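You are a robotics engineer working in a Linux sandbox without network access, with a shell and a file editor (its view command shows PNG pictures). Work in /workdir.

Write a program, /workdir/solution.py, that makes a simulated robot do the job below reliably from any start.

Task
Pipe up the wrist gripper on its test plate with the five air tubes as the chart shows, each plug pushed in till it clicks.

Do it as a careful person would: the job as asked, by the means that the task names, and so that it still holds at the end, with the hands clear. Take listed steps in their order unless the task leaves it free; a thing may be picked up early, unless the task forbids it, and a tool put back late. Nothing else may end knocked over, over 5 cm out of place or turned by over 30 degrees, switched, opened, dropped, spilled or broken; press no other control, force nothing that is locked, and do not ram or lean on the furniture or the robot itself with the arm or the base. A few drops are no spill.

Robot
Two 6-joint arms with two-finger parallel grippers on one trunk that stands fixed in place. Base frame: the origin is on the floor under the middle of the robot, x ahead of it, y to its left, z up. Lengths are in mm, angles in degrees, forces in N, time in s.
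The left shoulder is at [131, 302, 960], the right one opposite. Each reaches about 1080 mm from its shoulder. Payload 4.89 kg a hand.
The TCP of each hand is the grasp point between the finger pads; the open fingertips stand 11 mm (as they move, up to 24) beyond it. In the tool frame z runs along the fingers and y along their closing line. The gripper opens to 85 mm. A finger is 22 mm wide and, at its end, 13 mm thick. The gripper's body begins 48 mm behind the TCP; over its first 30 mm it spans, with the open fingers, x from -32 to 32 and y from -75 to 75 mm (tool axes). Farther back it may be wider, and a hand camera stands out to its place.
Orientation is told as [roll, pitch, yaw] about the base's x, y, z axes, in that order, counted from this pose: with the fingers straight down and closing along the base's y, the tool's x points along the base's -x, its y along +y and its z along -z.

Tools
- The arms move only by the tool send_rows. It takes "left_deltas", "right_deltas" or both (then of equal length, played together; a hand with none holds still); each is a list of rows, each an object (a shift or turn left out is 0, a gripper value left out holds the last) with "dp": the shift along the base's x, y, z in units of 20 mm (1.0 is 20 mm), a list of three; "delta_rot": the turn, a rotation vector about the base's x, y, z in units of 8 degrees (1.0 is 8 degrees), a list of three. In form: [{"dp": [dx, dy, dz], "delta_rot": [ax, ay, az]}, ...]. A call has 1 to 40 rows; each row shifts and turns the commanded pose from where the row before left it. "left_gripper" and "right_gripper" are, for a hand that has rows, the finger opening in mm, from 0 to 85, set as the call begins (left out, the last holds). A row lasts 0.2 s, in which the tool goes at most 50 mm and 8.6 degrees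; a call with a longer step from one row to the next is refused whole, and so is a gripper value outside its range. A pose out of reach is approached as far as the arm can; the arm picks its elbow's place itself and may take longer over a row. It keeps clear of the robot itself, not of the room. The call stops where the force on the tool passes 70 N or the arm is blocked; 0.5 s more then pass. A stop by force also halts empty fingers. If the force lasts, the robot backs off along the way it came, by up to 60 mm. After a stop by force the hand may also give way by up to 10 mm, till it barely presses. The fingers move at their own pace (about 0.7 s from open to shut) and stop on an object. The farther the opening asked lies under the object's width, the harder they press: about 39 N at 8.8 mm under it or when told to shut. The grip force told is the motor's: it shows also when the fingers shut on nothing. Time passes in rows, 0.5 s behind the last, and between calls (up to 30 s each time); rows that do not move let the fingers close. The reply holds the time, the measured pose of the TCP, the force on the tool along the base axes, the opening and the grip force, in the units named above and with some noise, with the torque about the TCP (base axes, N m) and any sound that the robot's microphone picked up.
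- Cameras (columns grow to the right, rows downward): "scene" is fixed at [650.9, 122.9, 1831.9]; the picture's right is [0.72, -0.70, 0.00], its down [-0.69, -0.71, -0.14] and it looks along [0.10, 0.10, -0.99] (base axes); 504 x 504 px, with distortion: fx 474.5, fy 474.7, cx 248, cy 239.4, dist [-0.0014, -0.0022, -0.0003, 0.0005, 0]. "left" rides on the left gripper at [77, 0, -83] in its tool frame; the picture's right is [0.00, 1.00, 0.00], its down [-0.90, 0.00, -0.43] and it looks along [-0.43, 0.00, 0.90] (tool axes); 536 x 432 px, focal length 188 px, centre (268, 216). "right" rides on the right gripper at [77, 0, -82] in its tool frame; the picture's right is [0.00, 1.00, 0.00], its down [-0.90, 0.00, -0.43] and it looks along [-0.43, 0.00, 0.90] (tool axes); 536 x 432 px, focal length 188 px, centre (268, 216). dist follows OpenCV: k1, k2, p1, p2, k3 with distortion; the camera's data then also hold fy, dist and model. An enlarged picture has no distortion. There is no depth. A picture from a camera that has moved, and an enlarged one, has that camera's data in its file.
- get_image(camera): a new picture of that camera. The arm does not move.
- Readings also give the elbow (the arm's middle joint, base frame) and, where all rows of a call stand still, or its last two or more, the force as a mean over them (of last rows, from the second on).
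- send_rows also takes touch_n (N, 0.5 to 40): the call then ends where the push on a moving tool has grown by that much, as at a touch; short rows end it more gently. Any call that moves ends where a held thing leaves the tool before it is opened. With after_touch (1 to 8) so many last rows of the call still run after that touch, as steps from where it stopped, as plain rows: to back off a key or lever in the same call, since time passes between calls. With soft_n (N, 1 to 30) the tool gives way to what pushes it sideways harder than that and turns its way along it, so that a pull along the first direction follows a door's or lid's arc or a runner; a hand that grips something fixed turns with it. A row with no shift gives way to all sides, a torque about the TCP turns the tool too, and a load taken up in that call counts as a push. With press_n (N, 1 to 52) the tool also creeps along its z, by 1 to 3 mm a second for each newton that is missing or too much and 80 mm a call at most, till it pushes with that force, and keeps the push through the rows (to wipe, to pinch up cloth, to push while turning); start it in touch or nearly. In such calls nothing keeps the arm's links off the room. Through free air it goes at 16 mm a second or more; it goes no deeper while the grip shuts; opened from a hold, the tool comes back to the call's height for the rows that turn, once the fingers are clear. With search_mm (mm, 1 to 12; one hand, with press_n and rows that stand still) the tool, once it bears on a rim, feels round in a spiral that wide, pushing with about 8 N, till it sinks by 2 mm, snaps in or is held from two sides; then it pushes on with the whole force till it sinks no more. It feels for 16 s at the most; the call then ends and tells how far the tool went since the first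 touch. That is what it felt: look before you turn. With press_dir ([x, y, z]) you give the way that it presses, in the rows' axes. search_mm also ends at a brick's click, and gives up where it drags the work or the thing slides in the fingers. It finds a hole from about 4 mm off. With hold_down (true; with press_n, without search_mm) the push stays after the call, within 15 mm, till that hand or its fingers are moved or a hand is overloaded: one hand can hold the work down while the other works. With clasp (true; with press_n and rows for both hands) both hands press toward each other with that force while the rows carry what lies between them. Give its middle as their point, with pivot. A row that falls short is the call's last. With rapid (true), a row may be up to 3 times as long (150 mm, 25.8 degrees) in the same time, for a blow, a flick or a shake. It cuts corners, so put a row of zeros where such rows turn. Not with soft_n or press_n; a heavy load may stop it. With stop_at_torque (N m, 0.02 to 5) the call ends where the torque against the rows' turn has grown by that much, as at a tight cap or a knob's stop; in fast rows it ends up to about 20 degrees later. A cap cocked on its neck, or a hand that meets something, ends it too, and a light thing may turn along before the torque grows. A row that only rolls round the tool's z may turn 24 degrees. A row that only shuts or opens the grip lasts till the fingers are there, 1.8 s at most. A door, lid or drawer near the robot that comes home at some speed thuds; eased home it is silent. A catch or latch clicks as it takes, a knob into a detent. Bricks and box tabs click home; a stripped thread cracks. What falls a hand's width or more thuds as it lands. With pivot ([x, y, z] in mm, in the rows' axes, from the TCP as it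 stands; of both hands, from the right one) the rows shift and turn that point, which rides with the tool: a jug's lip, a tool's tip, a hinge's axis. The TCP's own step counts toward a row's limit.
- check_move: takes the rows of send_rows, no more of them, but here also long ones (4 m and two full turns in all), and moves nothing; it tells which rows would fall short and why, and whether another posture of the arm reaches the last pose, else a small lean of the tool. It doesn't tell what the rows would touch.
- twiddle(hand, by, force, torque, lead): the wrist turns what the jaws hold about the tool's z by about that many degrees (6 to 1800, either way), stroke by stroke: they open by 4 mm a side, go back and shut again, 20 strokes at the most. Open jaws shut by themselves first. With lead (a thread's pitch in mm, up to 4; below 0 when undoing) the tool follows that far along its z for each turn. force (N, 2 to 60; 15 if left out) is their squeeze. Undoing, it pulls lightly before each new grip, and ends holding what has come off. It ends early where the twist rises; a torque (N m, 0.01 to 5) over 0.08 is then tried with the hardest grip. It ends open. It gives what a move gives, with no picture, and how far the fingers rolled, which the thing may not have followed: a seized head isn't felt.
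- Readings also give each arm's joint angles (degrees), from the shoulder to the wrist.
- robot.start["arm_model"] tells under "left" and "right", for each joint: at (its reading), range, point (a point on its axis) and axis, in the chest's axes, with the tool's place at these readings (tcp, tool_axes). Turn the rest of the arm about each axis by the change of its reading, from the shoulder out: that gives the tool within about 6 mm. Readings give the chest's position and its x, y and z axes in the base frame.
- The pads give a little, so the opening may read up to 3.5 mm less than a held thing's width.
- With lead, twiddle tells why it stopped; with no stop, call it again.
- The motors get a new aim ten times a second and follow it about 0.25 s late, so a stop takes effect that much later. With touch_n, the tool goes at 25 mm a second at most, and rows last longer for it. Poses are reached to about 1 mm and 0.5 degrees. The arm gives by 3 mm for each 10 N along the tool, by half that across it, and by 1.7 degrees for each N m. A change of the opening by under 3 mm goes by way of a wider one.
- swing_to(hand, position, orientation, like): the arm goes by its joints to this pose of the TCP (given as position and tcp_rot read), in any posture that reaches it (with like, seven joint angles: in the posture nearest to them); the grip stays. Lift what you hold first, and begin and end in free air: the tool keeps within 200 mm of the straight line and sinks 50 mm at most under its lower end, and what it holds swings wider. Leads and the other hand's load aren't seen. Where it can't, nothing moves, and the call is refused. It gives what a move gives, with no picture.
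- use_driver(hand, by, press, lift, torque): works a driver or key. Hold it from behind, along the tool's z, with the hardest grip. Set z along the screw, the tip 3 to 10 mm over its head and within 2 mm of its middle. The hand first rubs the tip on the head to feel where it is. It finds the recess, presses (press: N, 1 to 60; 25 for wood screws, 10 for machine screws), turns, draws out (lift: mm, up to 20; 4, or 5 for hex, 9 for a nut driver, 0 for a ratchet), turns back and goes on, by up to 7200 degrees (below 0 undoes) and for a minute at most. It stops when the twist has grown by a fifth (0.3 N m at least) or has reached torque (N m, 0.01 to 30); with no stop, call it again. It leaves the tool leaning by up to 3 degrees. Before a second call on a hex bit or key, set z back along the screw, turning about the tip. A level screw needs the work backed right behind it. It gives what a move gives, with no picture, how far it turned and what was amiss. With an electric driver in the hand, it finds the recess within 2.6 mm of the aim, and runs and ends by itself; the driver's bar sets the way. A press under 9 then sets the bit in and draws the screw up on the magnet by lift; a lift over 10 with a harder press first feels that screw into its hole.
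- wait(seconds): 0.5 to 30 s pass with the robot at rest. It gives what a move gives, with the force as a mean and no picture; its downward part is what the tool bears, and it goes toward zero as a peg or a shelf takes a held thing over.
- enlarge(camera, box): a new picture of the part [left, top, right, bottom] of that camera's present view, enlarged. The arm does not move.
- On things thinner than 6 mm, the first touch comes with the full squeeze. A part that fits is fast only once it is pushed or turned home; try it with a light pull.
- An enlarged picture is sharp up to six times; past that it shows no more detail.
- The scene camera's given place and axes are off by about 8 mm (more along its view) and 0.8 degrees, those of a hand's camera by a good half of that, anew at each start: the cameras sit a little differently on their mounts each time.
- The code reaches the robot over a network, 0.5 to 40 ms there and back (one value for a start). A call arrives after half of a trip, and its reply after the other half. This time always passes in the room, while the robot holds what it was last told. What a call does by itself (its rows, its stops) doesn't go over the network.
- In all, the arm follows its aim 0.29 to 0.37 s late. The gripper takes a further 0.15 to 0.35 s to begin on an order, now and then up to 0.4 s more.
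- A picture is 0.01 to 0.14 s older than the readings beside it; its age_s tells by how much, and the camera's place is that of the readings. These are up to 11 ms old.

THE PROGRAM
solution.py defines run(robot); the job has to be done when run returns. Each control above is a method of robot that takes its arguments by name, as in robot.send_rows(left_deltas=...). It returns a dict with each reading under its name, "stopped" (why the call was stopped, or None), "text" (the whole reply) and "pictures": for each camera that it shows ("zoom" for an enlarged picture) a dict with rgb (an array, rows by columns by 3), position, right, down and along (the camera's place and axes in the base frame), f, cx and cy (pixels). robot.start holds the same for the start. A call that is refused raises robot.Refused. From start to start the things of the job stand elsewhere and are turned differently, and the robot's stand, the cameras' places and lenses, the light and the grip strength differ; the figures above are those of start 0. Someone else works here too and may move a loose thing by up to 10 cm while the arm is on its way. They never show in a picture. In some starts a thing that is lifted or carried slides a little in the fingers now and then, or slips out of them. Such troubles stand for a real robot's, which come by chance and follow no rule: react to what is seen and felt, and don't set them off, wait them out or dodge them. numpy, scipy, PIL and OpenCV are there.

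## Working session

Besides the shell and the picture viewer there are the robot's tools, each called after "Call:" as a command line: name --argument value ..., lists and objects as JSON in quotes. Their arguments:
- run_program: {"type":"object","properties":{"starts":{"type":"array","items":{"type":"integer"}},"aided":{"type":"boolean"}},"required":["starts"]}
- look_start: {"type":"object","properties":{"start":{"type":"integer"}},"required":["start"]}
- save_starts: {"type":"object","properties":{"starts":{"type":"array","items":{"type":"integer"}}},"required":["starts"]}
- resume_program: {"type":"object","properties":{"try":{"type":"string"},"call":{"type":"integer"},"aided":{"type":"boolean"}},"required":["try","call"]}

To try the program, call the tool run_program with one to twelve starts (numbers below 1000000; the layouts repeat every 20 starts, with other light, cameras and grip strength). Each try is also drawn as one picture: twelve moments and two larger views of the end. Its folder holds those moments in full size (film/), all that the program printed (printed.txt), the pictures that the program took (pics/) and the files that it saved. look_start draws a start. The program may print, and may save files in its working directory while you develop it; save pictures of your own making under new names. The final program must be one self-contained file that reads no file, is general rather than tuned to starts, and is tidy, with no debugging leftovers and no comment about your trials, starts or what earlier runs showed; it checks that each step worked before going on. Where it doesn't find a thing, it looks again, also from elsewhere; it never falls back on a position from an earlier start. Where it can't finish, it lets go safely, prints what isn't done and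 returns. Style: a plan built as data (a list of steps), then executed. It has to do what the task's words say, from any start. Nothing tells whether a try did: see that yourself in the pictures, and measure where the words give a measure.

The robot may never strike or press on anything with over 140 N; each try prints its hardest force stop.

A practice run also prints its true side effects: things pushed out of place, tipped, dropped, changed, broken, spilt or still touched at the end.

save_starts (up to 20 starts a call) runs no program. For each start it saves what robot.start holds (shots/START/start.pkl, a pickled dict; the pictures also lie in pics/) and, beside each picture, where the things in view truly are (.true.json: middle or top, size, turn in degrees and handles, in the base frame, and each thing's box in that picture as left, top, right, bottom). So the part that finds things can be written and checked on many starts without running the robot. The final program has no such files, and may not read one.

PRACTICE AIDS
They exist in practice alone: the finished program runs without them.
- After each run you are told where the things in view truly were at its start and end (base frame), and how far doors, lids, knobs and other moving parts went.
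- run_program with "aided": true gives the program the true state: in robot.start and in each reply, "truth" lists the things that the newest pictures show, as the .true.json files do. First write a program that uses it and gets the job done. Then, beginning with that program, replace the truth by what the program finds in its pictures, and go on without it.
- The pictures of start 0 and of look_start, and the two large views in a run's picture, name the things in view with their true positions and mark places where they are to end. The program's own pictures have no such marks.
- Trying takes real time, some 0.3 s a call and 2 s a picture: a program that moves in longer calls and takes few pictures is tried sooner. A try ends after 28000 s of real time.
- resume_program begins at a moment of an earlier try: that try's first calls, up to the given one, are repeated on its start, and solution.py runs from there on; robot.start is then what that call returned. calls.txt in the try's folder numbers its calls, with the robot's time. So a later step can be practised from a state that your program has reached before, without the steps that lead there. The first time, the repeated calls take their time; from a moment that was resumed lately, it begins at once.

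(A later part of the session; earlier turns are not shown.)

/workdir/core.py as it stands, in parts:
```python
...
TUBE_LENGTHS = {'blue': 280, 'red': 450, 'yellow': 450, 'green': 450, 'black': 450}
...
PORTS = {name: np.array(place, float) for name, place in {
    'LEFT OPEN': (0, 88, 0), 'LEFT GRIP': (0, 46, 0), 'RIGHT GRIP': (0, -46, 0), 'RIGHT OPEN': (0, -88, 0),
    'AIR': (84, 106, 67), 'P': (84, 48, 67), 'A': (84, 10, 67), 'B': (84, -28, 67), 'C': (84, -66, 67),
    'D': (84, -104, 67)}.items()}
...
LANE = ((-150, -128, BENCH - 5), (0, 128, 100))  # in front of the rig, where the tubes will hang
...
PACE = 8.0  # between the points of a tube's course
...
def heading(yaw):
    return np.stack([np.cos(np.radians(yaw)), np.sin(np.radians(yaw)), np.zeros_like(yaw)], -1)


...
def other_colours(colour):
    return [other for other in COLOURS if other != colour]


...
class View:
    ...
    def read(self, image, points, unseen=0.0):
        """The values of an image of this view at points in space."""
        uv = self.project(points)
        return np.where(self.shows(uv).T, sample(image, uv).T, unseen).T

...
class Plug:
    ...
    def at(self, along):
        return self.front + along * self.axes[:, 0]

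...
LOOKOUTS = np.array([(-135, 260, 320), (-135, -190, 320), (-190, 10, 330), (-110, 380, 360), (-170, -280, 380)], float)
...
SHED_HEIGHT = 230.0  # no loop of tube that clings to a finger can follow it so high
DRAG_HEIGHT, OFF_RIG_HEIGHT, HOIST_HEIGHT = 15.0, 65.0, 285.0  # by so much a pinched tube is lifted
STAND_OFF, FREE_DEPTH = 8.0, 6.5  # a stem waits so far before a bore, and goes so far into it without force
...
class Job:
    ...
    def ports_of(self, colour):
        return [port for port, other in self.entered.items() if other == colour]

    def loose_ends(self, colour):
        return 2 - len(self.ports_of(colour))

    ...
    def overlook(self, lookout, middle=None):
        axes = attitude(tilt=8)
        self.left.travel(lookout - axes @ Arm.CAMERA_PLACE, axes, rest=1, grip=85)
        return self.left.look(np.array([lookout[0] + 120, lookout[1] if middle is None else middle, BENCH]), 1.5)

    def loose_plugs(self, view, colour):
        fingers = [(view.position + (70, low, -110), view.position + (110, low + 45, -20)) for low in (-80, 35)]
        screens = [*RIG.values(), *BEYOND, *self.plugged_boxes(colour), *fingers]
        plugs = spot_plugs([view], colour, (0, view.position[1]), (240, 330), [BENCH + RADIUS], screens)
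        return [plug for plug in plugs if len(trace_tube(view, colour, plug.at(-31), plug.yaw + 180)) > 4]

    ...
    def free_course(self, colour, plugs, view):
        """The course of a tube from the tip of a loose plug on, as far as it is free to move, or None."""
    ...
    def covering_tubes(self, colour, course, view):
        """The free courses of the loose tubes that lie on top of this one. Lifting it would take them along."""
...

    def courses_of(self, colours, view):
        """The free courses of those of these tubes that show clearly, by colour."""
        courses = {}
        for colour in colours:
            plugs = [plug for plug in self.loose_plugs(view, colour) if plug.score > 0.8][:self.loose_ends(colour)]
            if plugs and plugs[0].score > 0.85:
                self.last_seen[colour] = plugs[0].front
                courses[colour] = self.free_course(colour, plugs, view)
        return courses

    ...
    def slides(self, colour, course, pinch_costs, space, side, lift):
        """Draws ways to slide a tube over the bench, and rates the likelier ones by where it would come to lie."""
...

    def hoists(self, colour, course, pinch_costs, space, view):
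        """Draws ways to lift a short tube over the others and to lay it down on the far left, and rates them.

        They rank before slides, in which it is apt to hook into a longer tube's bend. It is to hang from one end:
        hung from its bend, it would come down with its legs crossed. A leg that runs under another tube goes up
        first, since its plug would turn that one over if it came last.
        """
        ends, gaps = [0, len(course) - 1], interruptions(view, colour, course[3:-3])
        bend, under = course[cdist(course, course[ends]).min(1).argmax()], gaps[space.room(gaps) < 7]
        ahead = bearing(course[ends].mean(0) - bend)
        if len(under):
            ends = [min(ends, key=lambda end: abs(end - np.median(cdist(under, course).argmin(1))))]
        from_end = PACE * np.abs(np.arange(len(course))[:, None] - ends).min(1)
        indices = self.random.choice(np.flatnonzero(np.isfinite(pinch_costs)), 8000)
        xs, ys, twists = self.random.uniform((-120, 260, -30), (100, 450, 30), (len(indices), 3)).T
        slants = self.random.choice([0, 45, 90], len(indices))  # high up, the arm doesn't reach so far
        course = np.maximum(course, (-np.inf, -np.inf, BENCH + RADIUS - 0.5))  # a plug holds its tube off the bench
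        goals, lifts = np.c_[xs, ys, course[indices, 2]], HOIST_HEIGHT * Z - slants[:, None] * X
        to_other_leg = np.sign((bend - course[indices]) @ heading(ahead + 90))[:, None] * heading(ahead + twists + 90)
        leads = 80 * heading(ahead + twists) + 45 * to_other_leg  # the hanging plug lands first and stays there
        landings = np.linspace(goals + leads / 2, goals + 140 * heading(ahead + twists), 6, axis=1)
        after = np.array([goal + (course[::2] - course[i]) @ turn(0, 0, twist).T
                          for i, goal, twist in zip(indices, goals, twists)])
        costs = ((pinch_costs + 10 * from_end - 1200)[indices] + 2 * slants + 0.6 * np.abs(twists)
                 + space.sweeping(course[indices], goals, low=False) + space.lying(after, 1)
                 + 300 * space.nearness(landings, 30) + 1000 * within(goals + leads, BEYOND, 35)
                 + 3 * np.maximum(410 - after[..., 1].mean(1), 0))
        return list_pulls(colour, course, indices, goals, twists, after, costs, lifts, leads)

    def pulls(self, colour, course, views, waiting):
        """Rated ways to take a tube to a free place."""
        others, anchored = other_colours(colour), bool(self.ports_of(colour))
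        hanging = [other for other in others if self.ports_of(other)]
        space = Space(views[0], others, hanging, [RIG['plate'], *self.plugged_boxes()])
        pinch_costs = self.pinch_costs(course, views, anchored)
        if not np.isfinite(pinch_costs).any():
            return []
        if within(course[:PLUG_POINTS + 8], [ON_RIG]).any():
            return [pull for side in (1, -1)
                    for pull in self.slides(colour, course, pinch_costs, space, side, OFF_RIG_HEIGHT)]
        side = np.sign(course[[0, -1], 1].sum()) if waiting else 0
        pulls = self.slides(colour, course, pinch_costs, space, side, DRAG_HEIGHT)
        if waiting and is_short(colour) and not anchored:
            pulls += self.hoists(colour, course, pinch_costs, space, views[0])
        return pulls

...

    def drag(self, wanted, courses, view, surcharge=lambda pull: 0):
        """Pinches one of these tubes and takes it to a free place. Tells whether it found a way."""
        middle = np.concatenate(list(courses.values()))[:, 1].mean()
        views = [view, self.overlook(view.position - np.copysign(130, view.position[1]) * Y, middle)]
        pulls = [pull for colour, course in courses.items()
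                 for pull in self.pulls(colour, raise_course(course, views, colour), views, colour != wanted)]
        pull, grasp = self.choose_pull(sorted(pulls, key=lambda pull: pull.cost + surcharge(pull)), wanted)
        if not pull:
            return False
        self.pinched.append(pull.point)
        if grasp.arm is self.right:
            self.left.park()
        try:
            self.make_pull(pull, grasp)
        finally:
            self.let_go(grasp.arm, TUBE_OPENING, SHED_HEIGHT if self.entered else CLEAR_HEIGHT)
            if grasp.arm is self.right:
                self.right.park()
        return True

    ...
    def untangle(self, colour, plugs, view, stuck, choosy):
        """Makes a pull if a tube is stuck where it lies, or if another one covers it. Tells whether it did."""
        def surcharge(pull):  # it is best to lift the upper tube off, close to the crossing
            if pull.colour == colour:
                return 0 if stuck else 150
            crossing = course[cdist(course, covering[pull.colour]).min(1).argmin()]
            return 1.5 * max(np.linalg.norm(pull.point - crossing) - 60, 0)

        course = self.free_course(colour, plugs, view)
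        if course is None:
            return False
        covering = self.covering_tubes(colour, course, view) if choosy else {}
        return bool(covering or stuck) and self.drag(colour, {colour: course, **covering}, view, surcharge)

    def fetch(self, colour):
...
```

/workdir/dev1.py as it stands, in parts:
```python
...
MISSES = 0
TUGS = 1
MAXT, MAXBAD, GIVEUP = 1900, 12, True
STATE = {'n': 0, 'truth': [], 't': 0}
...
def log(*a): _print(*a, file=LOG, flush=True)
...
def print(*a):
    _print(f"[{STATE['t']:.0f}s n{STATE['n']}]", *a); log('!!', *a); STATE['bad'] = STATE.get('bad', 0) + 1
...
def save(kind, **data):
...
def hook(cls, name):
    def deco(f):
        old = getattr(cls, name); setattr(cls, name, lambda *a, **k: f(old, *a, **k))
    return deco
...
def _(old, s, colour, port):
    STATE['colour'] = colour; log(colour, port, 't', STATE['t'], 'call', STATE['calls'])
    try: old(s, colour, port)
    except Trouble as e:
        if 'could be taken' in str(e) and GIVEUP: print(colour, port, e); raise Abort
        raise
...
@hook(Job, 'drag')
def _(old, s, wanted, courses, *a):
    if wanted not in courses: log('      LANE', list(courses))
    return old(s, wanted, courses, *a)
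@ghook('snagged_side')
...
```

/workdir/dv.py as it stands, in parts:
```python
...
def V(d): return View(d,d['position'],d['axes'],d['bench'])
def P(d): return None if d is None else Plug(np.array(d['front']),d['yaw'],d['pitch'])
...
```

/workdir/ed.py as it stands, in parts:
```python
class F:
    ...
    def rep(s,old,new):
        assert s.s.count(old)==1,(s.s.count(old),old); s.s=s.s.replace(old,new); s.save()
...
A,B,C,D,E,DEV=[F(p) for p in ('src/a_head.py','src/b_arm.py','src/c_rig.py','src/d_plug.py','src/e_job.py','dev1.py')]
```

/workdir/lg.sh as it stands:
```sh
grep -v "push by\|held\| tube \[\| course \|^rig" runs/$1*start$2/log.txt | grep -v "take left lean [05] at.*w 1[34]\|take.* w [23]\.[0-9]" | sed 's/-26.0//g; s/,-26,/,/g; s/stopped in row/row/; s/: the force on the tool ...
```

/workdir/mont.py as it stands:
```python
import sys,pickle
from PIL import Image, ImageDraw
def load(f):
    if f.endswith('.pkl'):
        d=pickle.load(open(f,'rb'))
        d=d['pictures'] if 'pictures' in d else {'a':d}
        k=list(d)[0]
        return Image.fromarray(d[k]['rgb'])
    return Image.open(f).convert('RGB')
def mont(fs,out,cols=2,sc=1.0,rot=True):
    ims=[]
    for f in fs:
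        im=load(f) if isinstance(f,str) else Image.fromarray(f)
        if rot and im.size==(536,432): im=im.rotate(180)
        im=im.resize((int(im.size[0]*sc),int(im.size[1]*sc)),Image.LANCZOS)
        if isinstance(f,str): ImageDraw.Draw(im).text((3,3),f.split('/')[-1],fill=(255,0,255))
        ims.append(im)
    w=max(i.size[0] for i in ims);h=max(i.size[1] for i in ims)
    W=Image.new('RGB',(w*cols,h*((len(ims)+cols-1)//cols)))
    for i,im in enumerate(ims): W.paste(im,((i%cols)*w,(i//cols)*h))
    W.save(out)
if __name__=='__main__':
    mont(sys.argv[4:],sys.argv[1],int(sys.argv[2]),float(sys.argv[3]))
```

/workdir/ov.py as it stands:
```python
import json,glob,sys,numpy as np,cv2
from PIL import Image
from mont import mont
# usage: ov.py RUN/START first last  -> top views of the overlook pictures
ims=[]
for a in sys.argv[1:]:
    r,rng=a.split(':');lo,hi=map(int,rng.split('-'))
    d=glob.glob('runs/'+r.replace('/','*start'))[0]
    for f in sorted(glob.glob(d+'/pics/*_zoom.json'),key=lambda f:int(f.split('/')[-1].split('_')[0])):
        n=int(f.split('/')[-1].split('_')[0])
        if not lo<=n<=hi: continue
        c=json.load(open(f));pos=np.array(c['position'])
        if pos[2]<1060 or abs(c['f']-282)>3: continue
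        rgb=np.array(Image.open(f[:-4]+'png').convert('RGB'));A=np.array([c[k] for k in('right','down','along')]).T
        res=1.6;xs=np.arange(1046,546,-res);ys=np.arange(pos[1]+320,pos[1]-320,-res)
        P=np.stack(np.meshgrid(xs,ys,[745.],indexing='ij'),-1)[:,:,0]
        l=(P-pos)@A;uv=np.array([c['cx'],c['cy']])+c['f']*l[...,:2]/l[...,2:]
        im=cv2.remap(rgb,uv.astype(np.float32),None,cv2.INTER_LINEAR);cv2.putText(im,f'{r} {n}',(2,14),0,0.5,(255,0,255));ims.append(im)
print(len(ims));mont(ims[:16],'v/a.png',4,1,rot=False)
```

View /workdir/v/a.png

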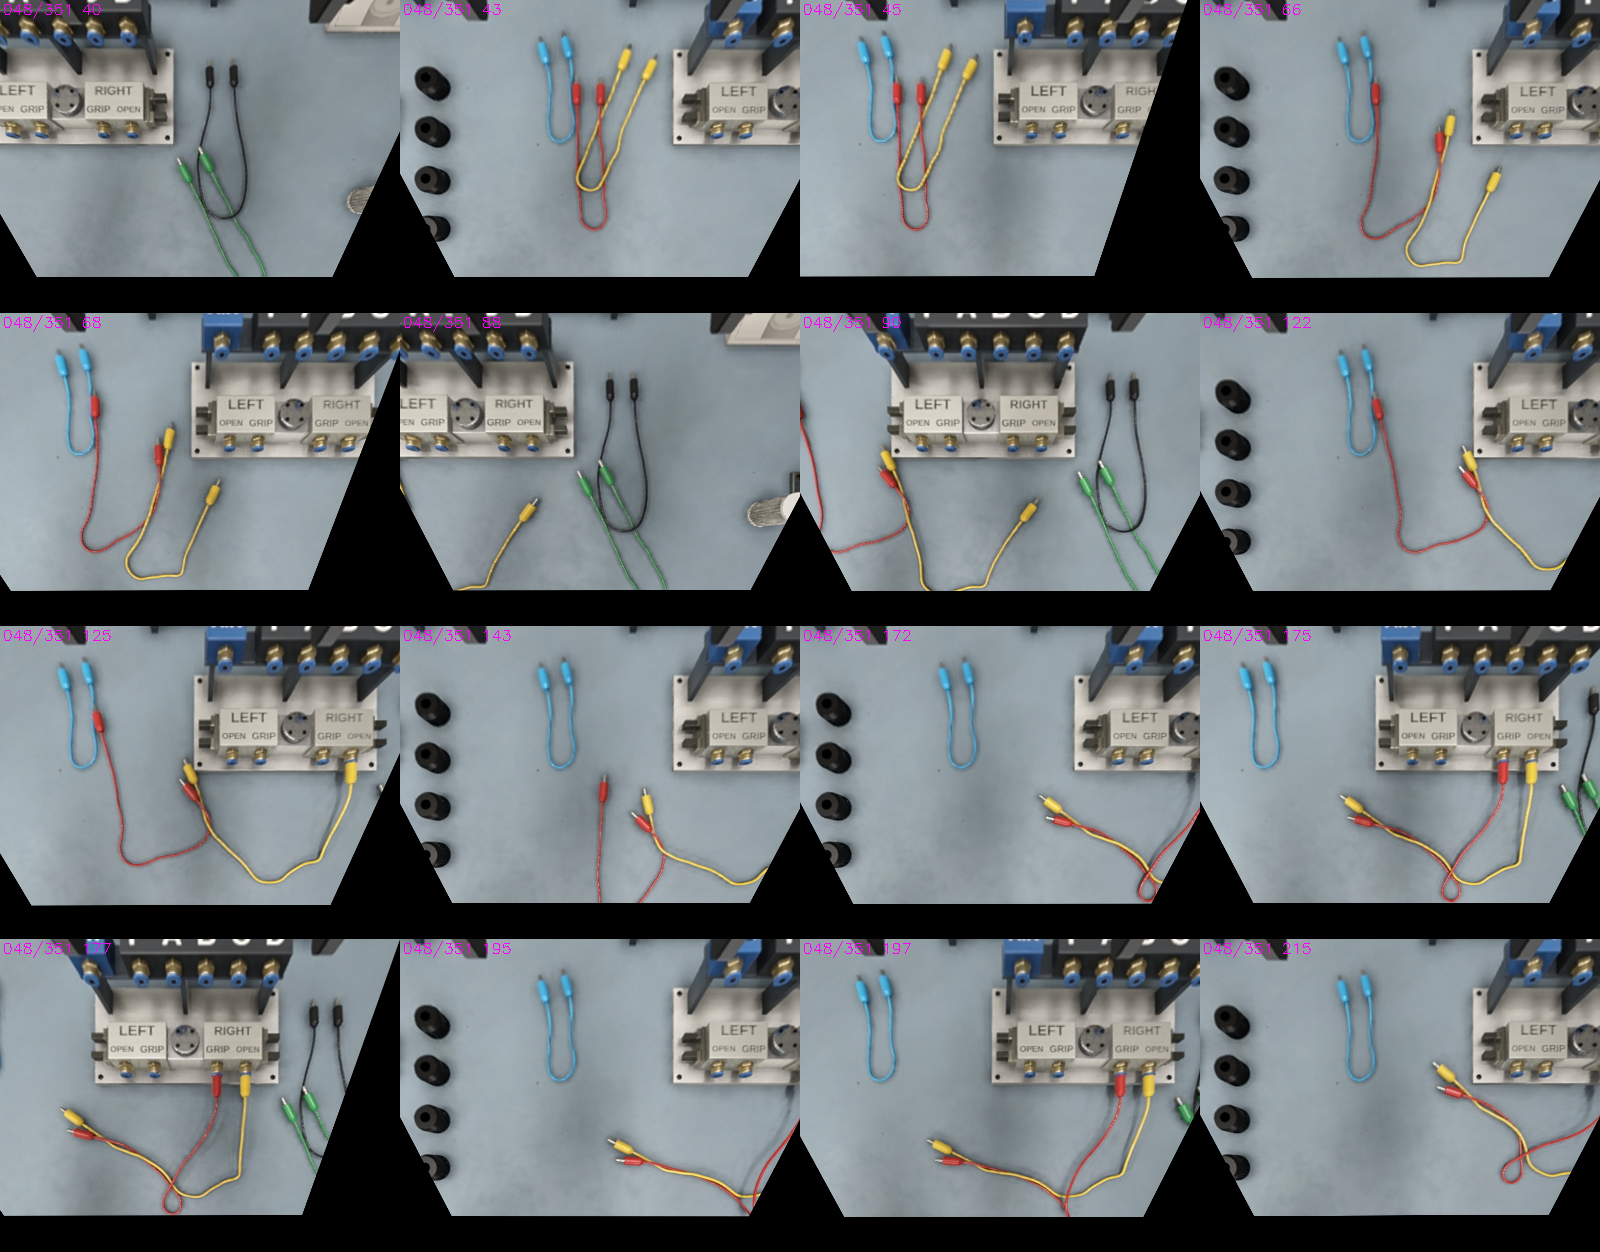

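```bash
cd /workdir && ls runs/048_start351/pics | grep png | sed -n 14,32p | tr '\n' ' '; python3 - <<'EOF'
from PIL import Image
import glob
fs=['runs/048_start351/pics/043_zoom.png','runs/048_start351/pics/048_zoom.png']
import os
fs=[f for f in sorted(glob.glob('runs/048_start351/pics/*_zoom.png')) if 43<=int(os.path.basename(f).split('_')[0])<=72]
print(fs)
ims=[Image.open(f).convert('RGB').rotate(180) for f in fs]
W=Image.new('RGB',(536*3,432*2))
for i,im in enumerate(ims[:6]):
    if i in (0,1): 
        im=im.crop((170,90,438,306)).resize((536,432),Image.LANCZOS) if i==0 else im.crop((60,90,328,306)).resize((536,432),Image.LANCZOS)
    W.paste(im,((i%3)*536,(i//3)*432))
W.save('v/a.png')
EOF
```

```text
029_zoom.png 031_zoom.png 034_zoom.png 036_zoom.png 040_zoom.png 043_zoom.png 045_zoom.png 049_zoom.png 066_zoom.png 068_zoom.png 072_zoom.png 088_zoom.png 090_zoom.png 093_zoom.png 096_zoom.png 1001_zoom.png 1003_zoom.png 1006_zoom.png 1013_zoom.png ['runs/048_start351/pics/043_zoom.png', 'runs/048_start351/pics/045_zoom.png', 'runs/048_start351/pics/049_zoom.png', 'runs/048_start351/pics/066_zoom.png', 'runs/048_start351/pics/068_zoom.png', 'runs/048_start351/pics/072_zoom.png']
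```

View /workdir/v/a.png

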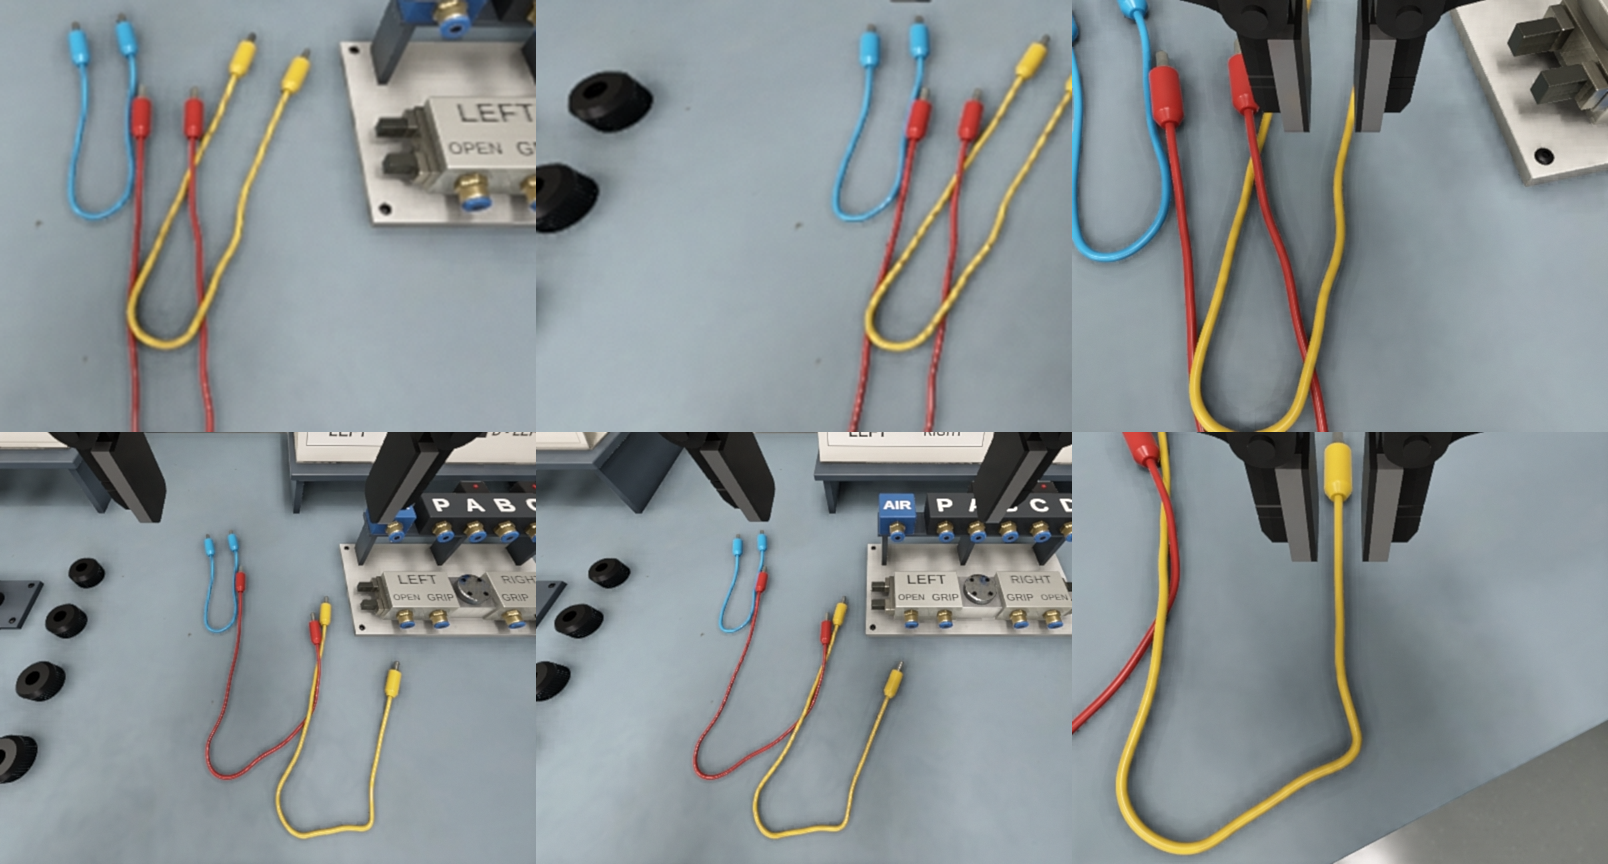

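```bash
cd /workdir && sed -i 's/mont(ims\[:16\],.v\/a.png.,4,1,rot=False)/mont(ims[:25],"v\/a.png",5,0.8,rot=False)/' ov.py && python3 - <<'EOF'
s=open('/workdir/ov.py').read()
s=s.replace("        c=json.load(open(f));pos=np.array(c['position'])\n","        c=json.load(open(f));pos=np.array(c['position'])\n        if n-last<4 and abs(c['f']-282)<3: continue\n")
s=s.replace("        rgb=np","        last=n\n        rgb=np").replace("    d=glob.glob","    last=-9;d=glob.glob")
open('/workdir/ov.py','w').write(s)
EOF
python3 ov.py 048/331:60-200 048/371:60-200 048/391:60-200 046/311:60-200; for r in 036:171 037:191 038:211; do echo $r; cat runs/${r%:*}_start${r#*:}/printed.txt | tail -8; done; sh lg.sh 038 211 150 | head -24
```

```text
25
036:171
[1134s n104] REACH left [117.  398.5 260. ] [101.  367.  259.6]
[1152s n106] REACH left [200.  389.8 260. ] [107.4 299.8 260.6]
[1153s n106] REACH left [200.  389.8 164. ] [111.2 304.9 254.2]
[1173s n108] REACH left [148.9 371.5 260. ] [106.2 321.  258.6]
[1174s n108] REACH left [148.9 371.5 164. ] [115.3 333.7 235.1]
[1215s n112] REACH left [122.1 393.6 260. ] [102.8 356.8 257.2]
[1314s n122] REACH left [130.3 346.3 260. ] [106.1 317.2 259.7]
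done 8
037:191
[789s n68] The red tube to A: the plug slipped out of the fingers.
[918s n76] The blue tube to P: the plug slipped out of the fingers.
clicked 10 heard 10 real 1572 cpu 104
038:211
[429s n40] Taking the yellow tube: the fingers met something on the way down.
[764s n84] Taking the black tube: the hand does not get at the plug.
[775s n86] Taking the black tube: the hand does not get at the plug.
[869s n95] Taking the black tube: the tube is no longer there.
clicked 10 heard 10 real 1834 cpu 122
wide 2
yellow RIGHT OPEN t 59.5 call 37
 1 over (132,175,y-30,s1.07) (150,219,y-15,s1.03) | true (146,218,y-21) (131,177,y-26)
 covering ['red']
 pull 1128 yellow left cost 115 [ -3.5 231.9 -31. ] -> [-88.4 177.4] twist 36 lift 15 plug (70,201,y7)
 5 over (110,233,y0,s1.16) (74,172,y0,s1.14) | true (107,233,y1) (70,172,y-1)
 covering ['red']
 pull 1704 yellow left cost 100 [-90. 176.2 -31. ] -> [-180.3 28.2] twist 47 lift 15 plug (-47,137,y38)
 9 over (-11,101,y-15,s1.01) (-30,88,y0,s0.95) | true (-15,102,y-16) (-28,90,y8)
 LANE ['red']
 pull 706 red left cost 116 [-88. 273.3 -31. ] -> [-178.7 319.5] twist -47 lift 15 plug (4,270,y-10)
 12 over (-37,116,y-45,s1.10) (-42,84,y-30,s1.10) | true (-39,119,y-41) (-44,87,y-24)
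 13 close (-44.2,87.0,) y-24 p0.0 | true (-44.2,86.6,) y-24 p0.0 crowd 0.030
red RIGHT GRIP t 202.9 call 123
 15 over (-50,233,y0,s1.15) (-48,153,y30,s1.09) | true (-51,233,y0) (-50,152,y30)
 covering ['yellow']
 pull 1752 red left cost 76 [-157.2 125.5 -31. ] -> [-170.9 246.1] twist -36 lift 15 plug (-66,182,y-20)
 19 over (-71,194,y30,s1.07) (-65,221,y-30,s0.99) | true (-64,224,y-24) (-71,195,y34)
 covering ['yellow']
 pull 1760 red left cost 199 [-165. 170.4 -31. ] -> [-167.3 217.3] twist 5 lift 15 plug (-64,243,y29)
 23 over (-81,224,y-15,s1.05) (-71,209,y45,s0.99) | true (-84,223,y-21) (-72,205,y40)
 covering ['yellow']
 pull 1743 yellow left cost 493 [-142.7 143.9 -29. ] -> [ 23.2 209.3] twist 32 lift 15 plug (102,279,y30)
 27 over (3,267,y30,s1.11) (53,268,y60,s1.10) | true (2,267,y32) (54,266,y58)
```

View /workdir/v/a.png

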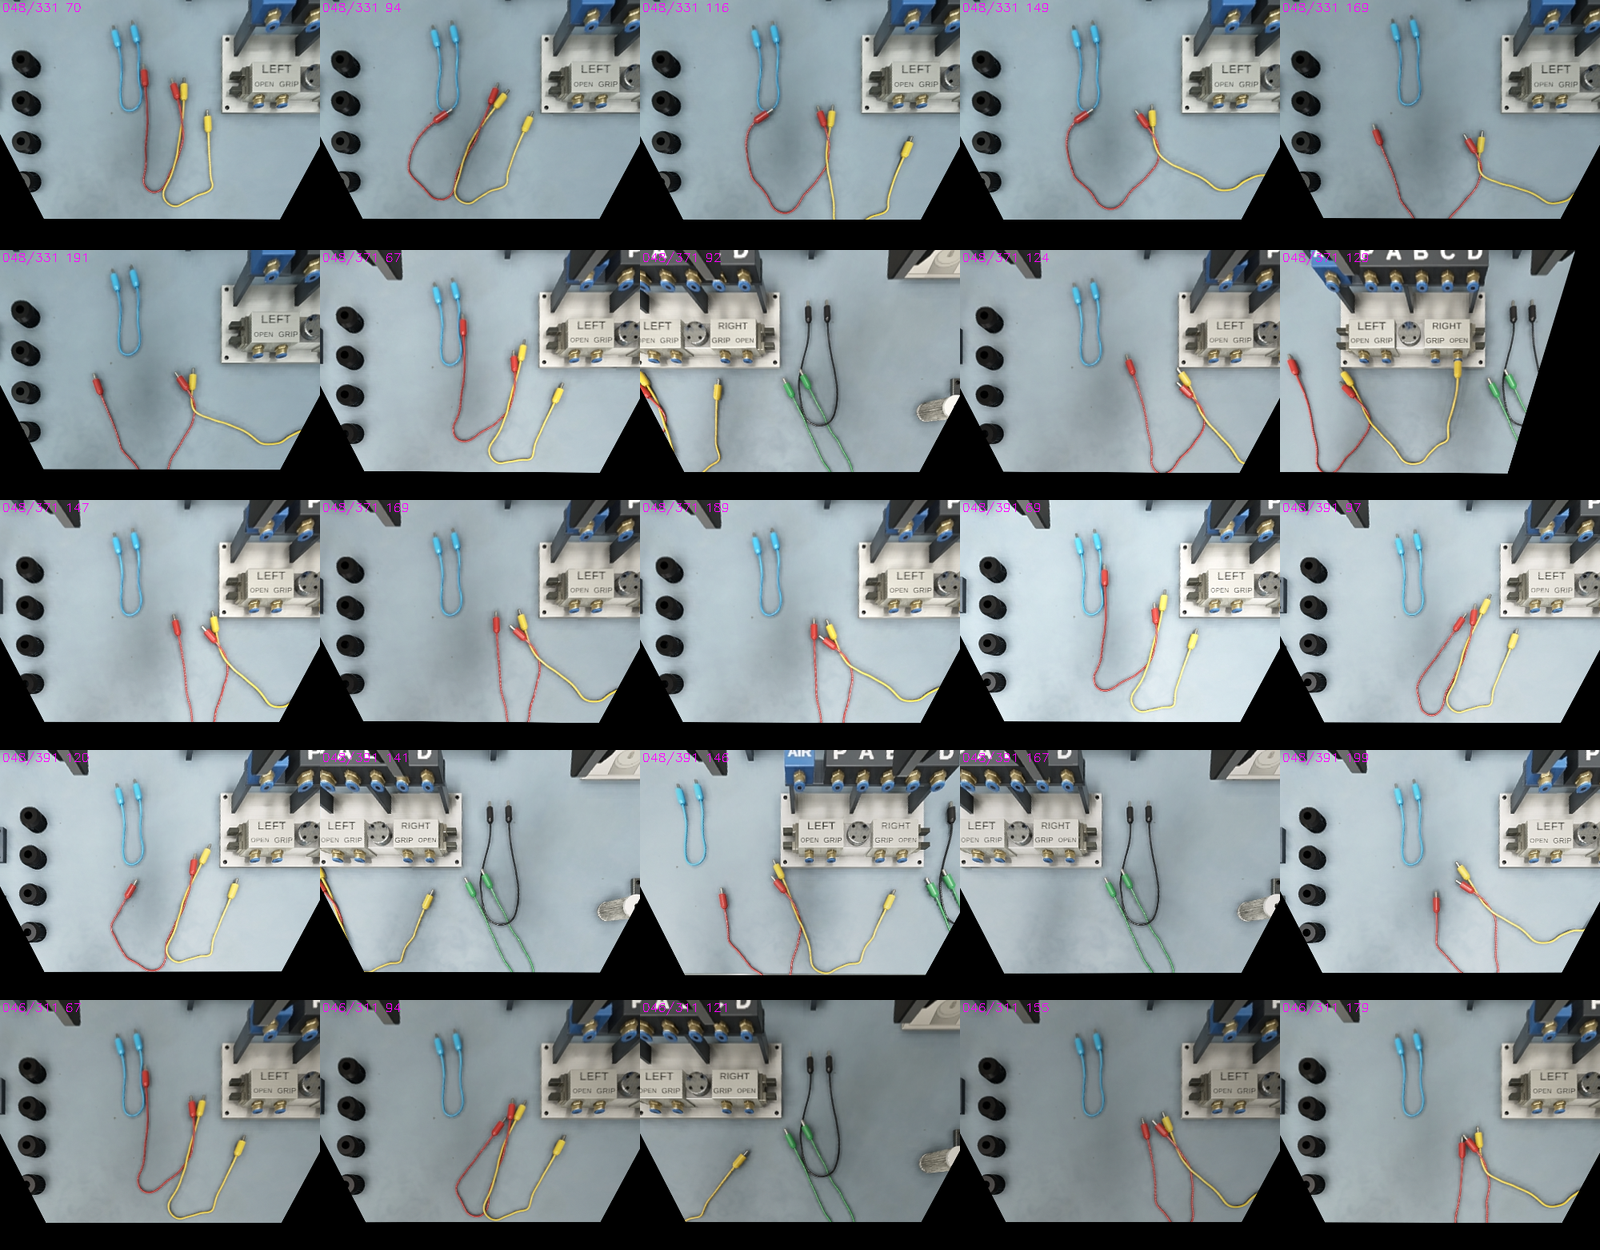

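```bash
cd /workdir && sed -i 's/n-last<4 and/n-last<GAP and/; s/^ims=\[\]/import os;GAP=int(os.environ.get("GAP",4));ims=[]/; s/        if pos\[2\]<1060/        if pos[1]<float(os.environ.get("YMIN",-999)) or pos[2]<1060/' ov.py && GAP=45 YMIN=100 python3 ov.py 048/331:220-640 048/351:230-640 046/311:230-760
```

```text
23
```

View /workdir/v/a.png

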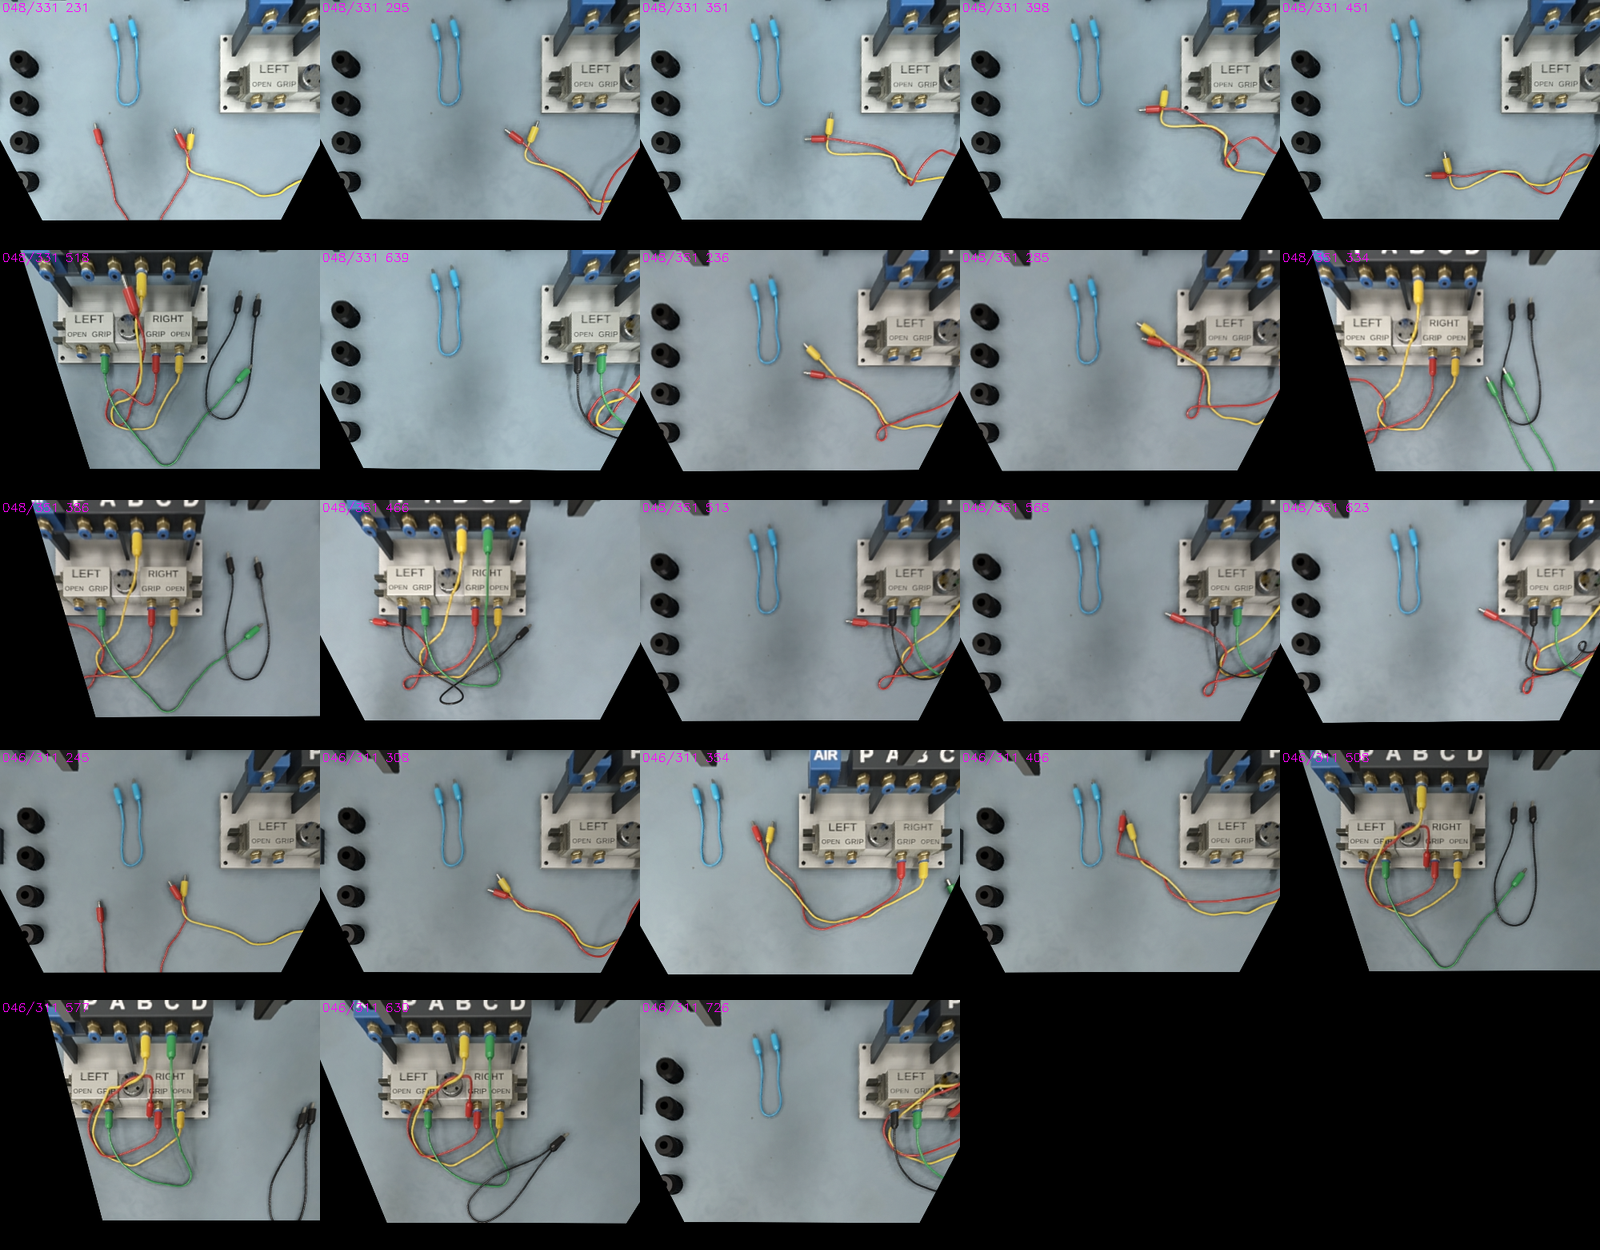

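```bash
cd /workdir && GAP=22 python3 ov.py 046/300:170-560 048/326:30-260
```

```text
21
```

View /workdir/v/a.png

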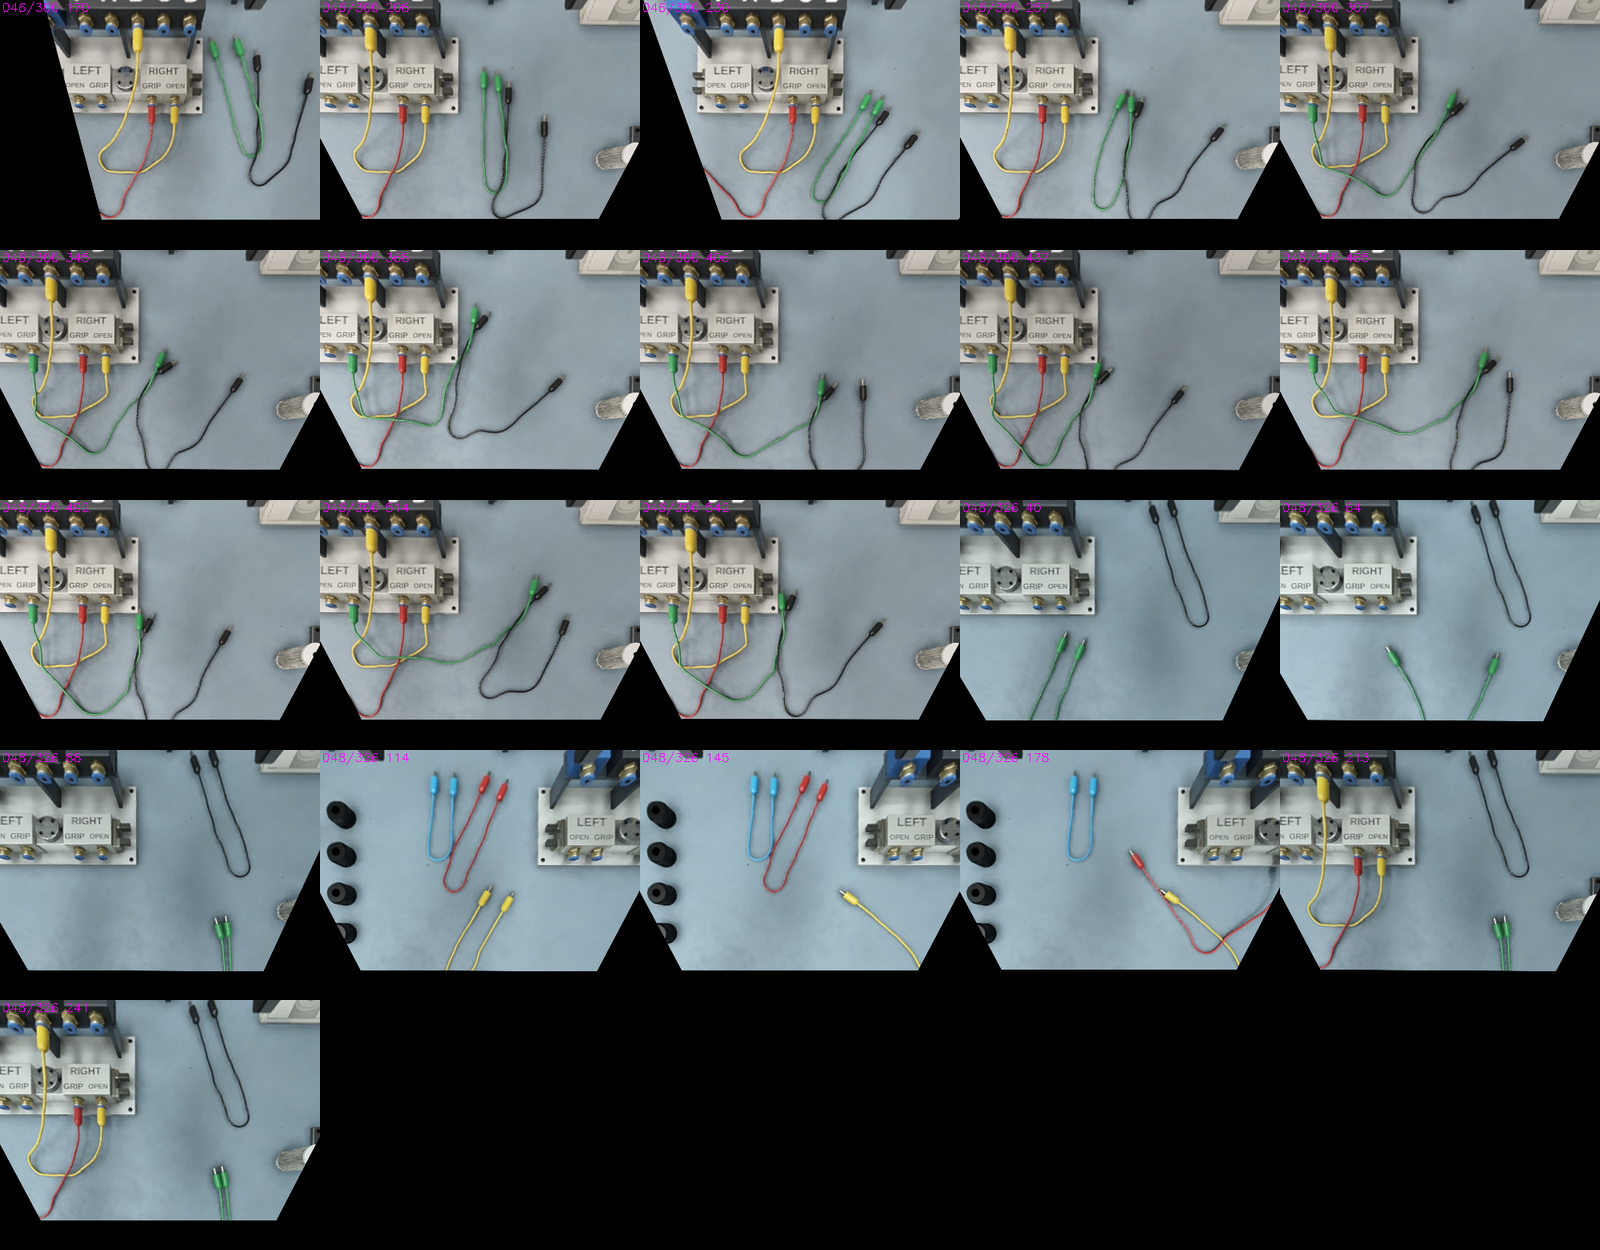

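```bash
cd /workdir && rm -rf src_v10 && cp -r src src_v10 && cat ed.py && python3 - <<'EOF'
from ed import *
E.rep("DRAG_HEIGHT, OFF_RIG_HEIGHT, HOIST_HEIGHT = 15.0, 65.0, 285.0  # by so much a pinched tube is lifted",
      "DRAG_HEIGHT, OFF_RIG_HEIGHT, PART_HEIGHT, HOIST_HEIGHT = 15.0, 65.0, 170.0, 285.0  # how far a pinched tube is lifted")
E.rep('''    def courses_of(self, colours, view):
''','''    def hooked_tubes(self, colour, course, view):
        """The free courses of this tube and of another one, if two of their ends lie crossed, plug beside plug."""
        def ends(of, points):
            return (points[:16], points[:-17:-1])[:self.loose_ends(of)]

        for other, theirs in self.courses_of(filter(self.loose_ends, other_colours(colour)), view).items():
            gaps = [cdist(one, another) for one in ends(colour, course) for another in ends(other, theirs)]
            if any(gap[2, 2] < 42 and gap.min() < 7 for gap in gaps):
                return {colour: course, other: theirs}
        return {}

    def courses_of(self, colours, view):
''')
E.rep('''    def hoists(self, colour, course, pinch_costs, space, view):
''','''    def partings(self, colour, course, pinch_costs, space, side):
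        """Ways to lift a plugged-in tube so high that its free end hangs down and sheds a tube that is hooked on."""
        from_tip, anchor = PACE * np.arange(len(course)), PORTS[self.ports_of(colour)[0]] - 30 * X

        def is_slack(points, along):
            return np.linalg.norm(points + PART_HEIGHT * Z - anchor, axis=-1) < 0.9 * (TUBE_LENGTHS[colour] + 40 - along)

        usable = (np.abs(from_tip - 140) < 55) & is_slack(course, from_tip)
        pinch_costs = np.where(usable, pinch_costs + np.abs(from_tip - 140), np.inf)
        pulls = [replace(pull, lead=50 * heading(pull.plug.yaw))  # the hanging plug lands first and stays there
                 for pull in self.slides(colour, course, pinch_costs, space, side, PART_HEIGHT)]
        return [pull for pull in pulls
                if is_slack(pull.goal + pull.lead, from_tip[cdist([pull.point], course).argmin()])]

    def hoists(self, colour, course, pinch_costs, space, view):
''')
E.rep("def pulls(self, colour, course, views, waiting):","def pulls(self, colour, course, views, waiting, parting):")
E.rep('''        pulls = self.slides(colour, course, pinch_costs, space, side, DRAG_HEIGHT)
''','''        if parting:
            return self.partings(colour, course, pinch_costs, space, side)
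        pulls = self.slides(colour, course, pinch_costs, space, side, DRAG_HEIGHT)
''')
E.rep("def drag(self, wanted, courses, view, surcharge=lambda pull: 0):","def drag(self, wanted, courses, view, surcharge=lambda pull: 0, parting=False):")
E.rep("views, colour), views, colour != wanted)]","views, colour), views, colour != wanted, parting)]")
E.rep('''        return bool(covering or stuck) and self.drag(colour, {colour: course, **covering}, view, surcharge)
''','''        hooked = self.hooked_tubes(colour, course, view) if covering or stuck else {}
        plugged = {other: theirs for other, theirs in hooked.items() if self.ports_of(other)}
        if plugged and self.drag(colour, plugged, view, parting=True):
            return True
        covering = {other: theirs for other, theirs in covering.items() if other not in hooked}  # they slide as one
        return bool(covering or stuck) and self.drag(colour, {colour: course, **covering}, view, surcharge)
''')
DEV.rep('''def _(old, s, wanted, courses, *a):
    if wanted not in courses: log('      LANE', list(courses))
    return old(s, wanted, courses, *a)''','''def _(old, s, wanted, courses, *a, **k):
    if k: log('      PART', list(courses))
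    elif wanted not in courses: log('      LANE', list(courses))
    return old(s, wanted, courses, *a, **k)
@hook(Job, 'hooked_tubes')
def _(old, s, *a):
    r = old(s, *a)
    if r: log('      HOOKED', list(r))
    return r''')
DEV.rep("TUGS = 1","TUGS = 0\nSTOP_AT = None")
DEV.rep("    STATE['colour'] = colour; log(colour, port, 't', STATE['t'], 'call', STATE['calls'])\n","    STATE['colour'] = colour; log(colour, port, 't', STATE['t'], 'call', STATE['calls'])\n    if port == STOP_AT: s.loose_plugs(s.overlook(LOOKOUTS[0] - 100 * Y), 'red'); raise Abort\n")
EOF
cat src/[a-e]_*.py > core.py; python3 -c "import core"; nproc; ls *.py | tr '\n' ' '; grep -l "Job(" *.py | head; 
```

```text
class F:
    def __init__(s,path): s.path=path; s.s=open(path).read()
    def rep(s,old,new):
        assert s.s.count(old)==1,(s.s.count(old),old); s.s=s.s.replace(old,new); s.save()
    def between(s,a,b,new):
        i=s.s.index(a);j=s.s.index(b,i);s.s=s.s[:i]+new+s.s[j:]; s.save()
    def add(s,t): s.s=s.s.rstrip('\n')+'\n\n\n'+t.strip('\n')+'\n\n\n'; s.save()
    def save(s): open(s.path,'w').write(s.s)
A,B,C,D,E,DEV=[F(p) for p in ('src/a_head.py','src/b_arm.py','src/c_rig.py','src/d_plug.py','src/e_job.py','dev1.py')]
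2
core.py core_old.py cov.py cr.py cr2.py cr3.py cr4.py dev1.py devp.py devr.py devx.py devy.py devyy.py devz.py devzz.py dv.py e1.py e2.py e3.py e4.py e5.py ed.py fin.py last3.py lay.py lay2.py lib0.py lib1.py m28.py mont.py ov.py p1.py p10.py p11.py p12.py p13.py p14.py p15.py p16.py p17.py p18.py p19.py p2.py p3.py p4.py p5.py p6.py p7.py p8.py p9.py ph.py ph2.py ph3.py q1.py q2.py q3.py q4.py q5.py q6.py q7.py reg.py reg2.py reg3.py rod.py rod2.py rod3.py rod4.py rod5.py rod6.py solution.py sr.py sr2.py t1.py t10.py t11.py t12.py t13.py t14.py t15.py t16.py t2.py t3.py t4.py t5.py t6.py t7.py t8.py t9.py top.py top2.py top3.py tr.py trk.py u1.py u2.py u3.py u4.py u5.py u6.py u7.py u8.py u9.py w1.py w2.py w3.py w4.py w5.py w6.py w7.py x.py x1.py x2.py x3.py x4.py y1.py y2.py y3.py y4.py y5.py y6.py z1.py z2.py z3.py z4.py core.py
core_old.py
devr.py
devx.py
devy.py
devyy.py
devz.py
devzz.py
p11.py
solution.py
```

```bash
cd /workdir && cat > hk.py <<'EOF'
import os;os.environ['OMP_NUM_THREADS']='1';os.environ['OPENBLAS_NUM_THREADS']='1'
from dv import *
from multiprocessing import Pool
def one(f):
    d=load(f)
    if not d['ests']: return None
    # cheap pre-filter by truth: two plugs of different colours close together
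    tr=[(c,P(p)) for c,ps in d['truth'].items() for p in ps if p['front'][2]<-10]
    if not any(a!=b and d['colour'] in (a,b) and np.linalg.norm(p.at(-8)-q.at(-8))<55 for a,p in tr for b,q in tr): return None
    j=Job.__new__(Job);j.entered=d['entered'];j.last_seen={}
    v=V(d['view']);c=d['colour']
    plugs=j.loose_plugs(v,c)[:j.loose_ends(c)]
    if not plugs: return None
    course=j.free_course(c,plugs,v)
    if course is None: return None
    h=j.hooked_tubes(c,course,v)
    return f,c,list(h),list(j.covering_tubes(c,course,v)),[len(j.ports_of(k)) for k in h]
fs=sorted(f for r in sys.argv[1:] for f in glob.glob(f'runs/{r}*/*_over.pkl'))
print(len(fs))
with Pool(2) as p: rs=[r for r in p.map(one,fs,8) if r]
import collections
by=collections.defaultdict(list)
for f,c,h,cov,anch in rs:
    if h: by[f.split('/')[1]].append(f"{int(f.split('/')[2][:3])}{c[0]}{h[1][0]}{'C' if cov else ''}{anch[0]}{anch[1]}")
print(len(rs))
for k,v in by.items(): print(k,'L',int(k.split('start')[1])%20,' '.join(v))
EOF
time python3 hk.py 037 038 039 040
```

```text
828
82
037_start191 L 11 5yrC00 9yrC00 13yrC00 16ryC01 20ryC01
038_start200 L 0 27gbC00
038_start211 L 11 9yrC00 12yrC00 15ryC01 19ryC01 23ryC01 27ryC01 31ryC01
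039_start214 L 14 9yr11
real	0m46.662s
user	1m24.486s
sys	0m1.101s
```

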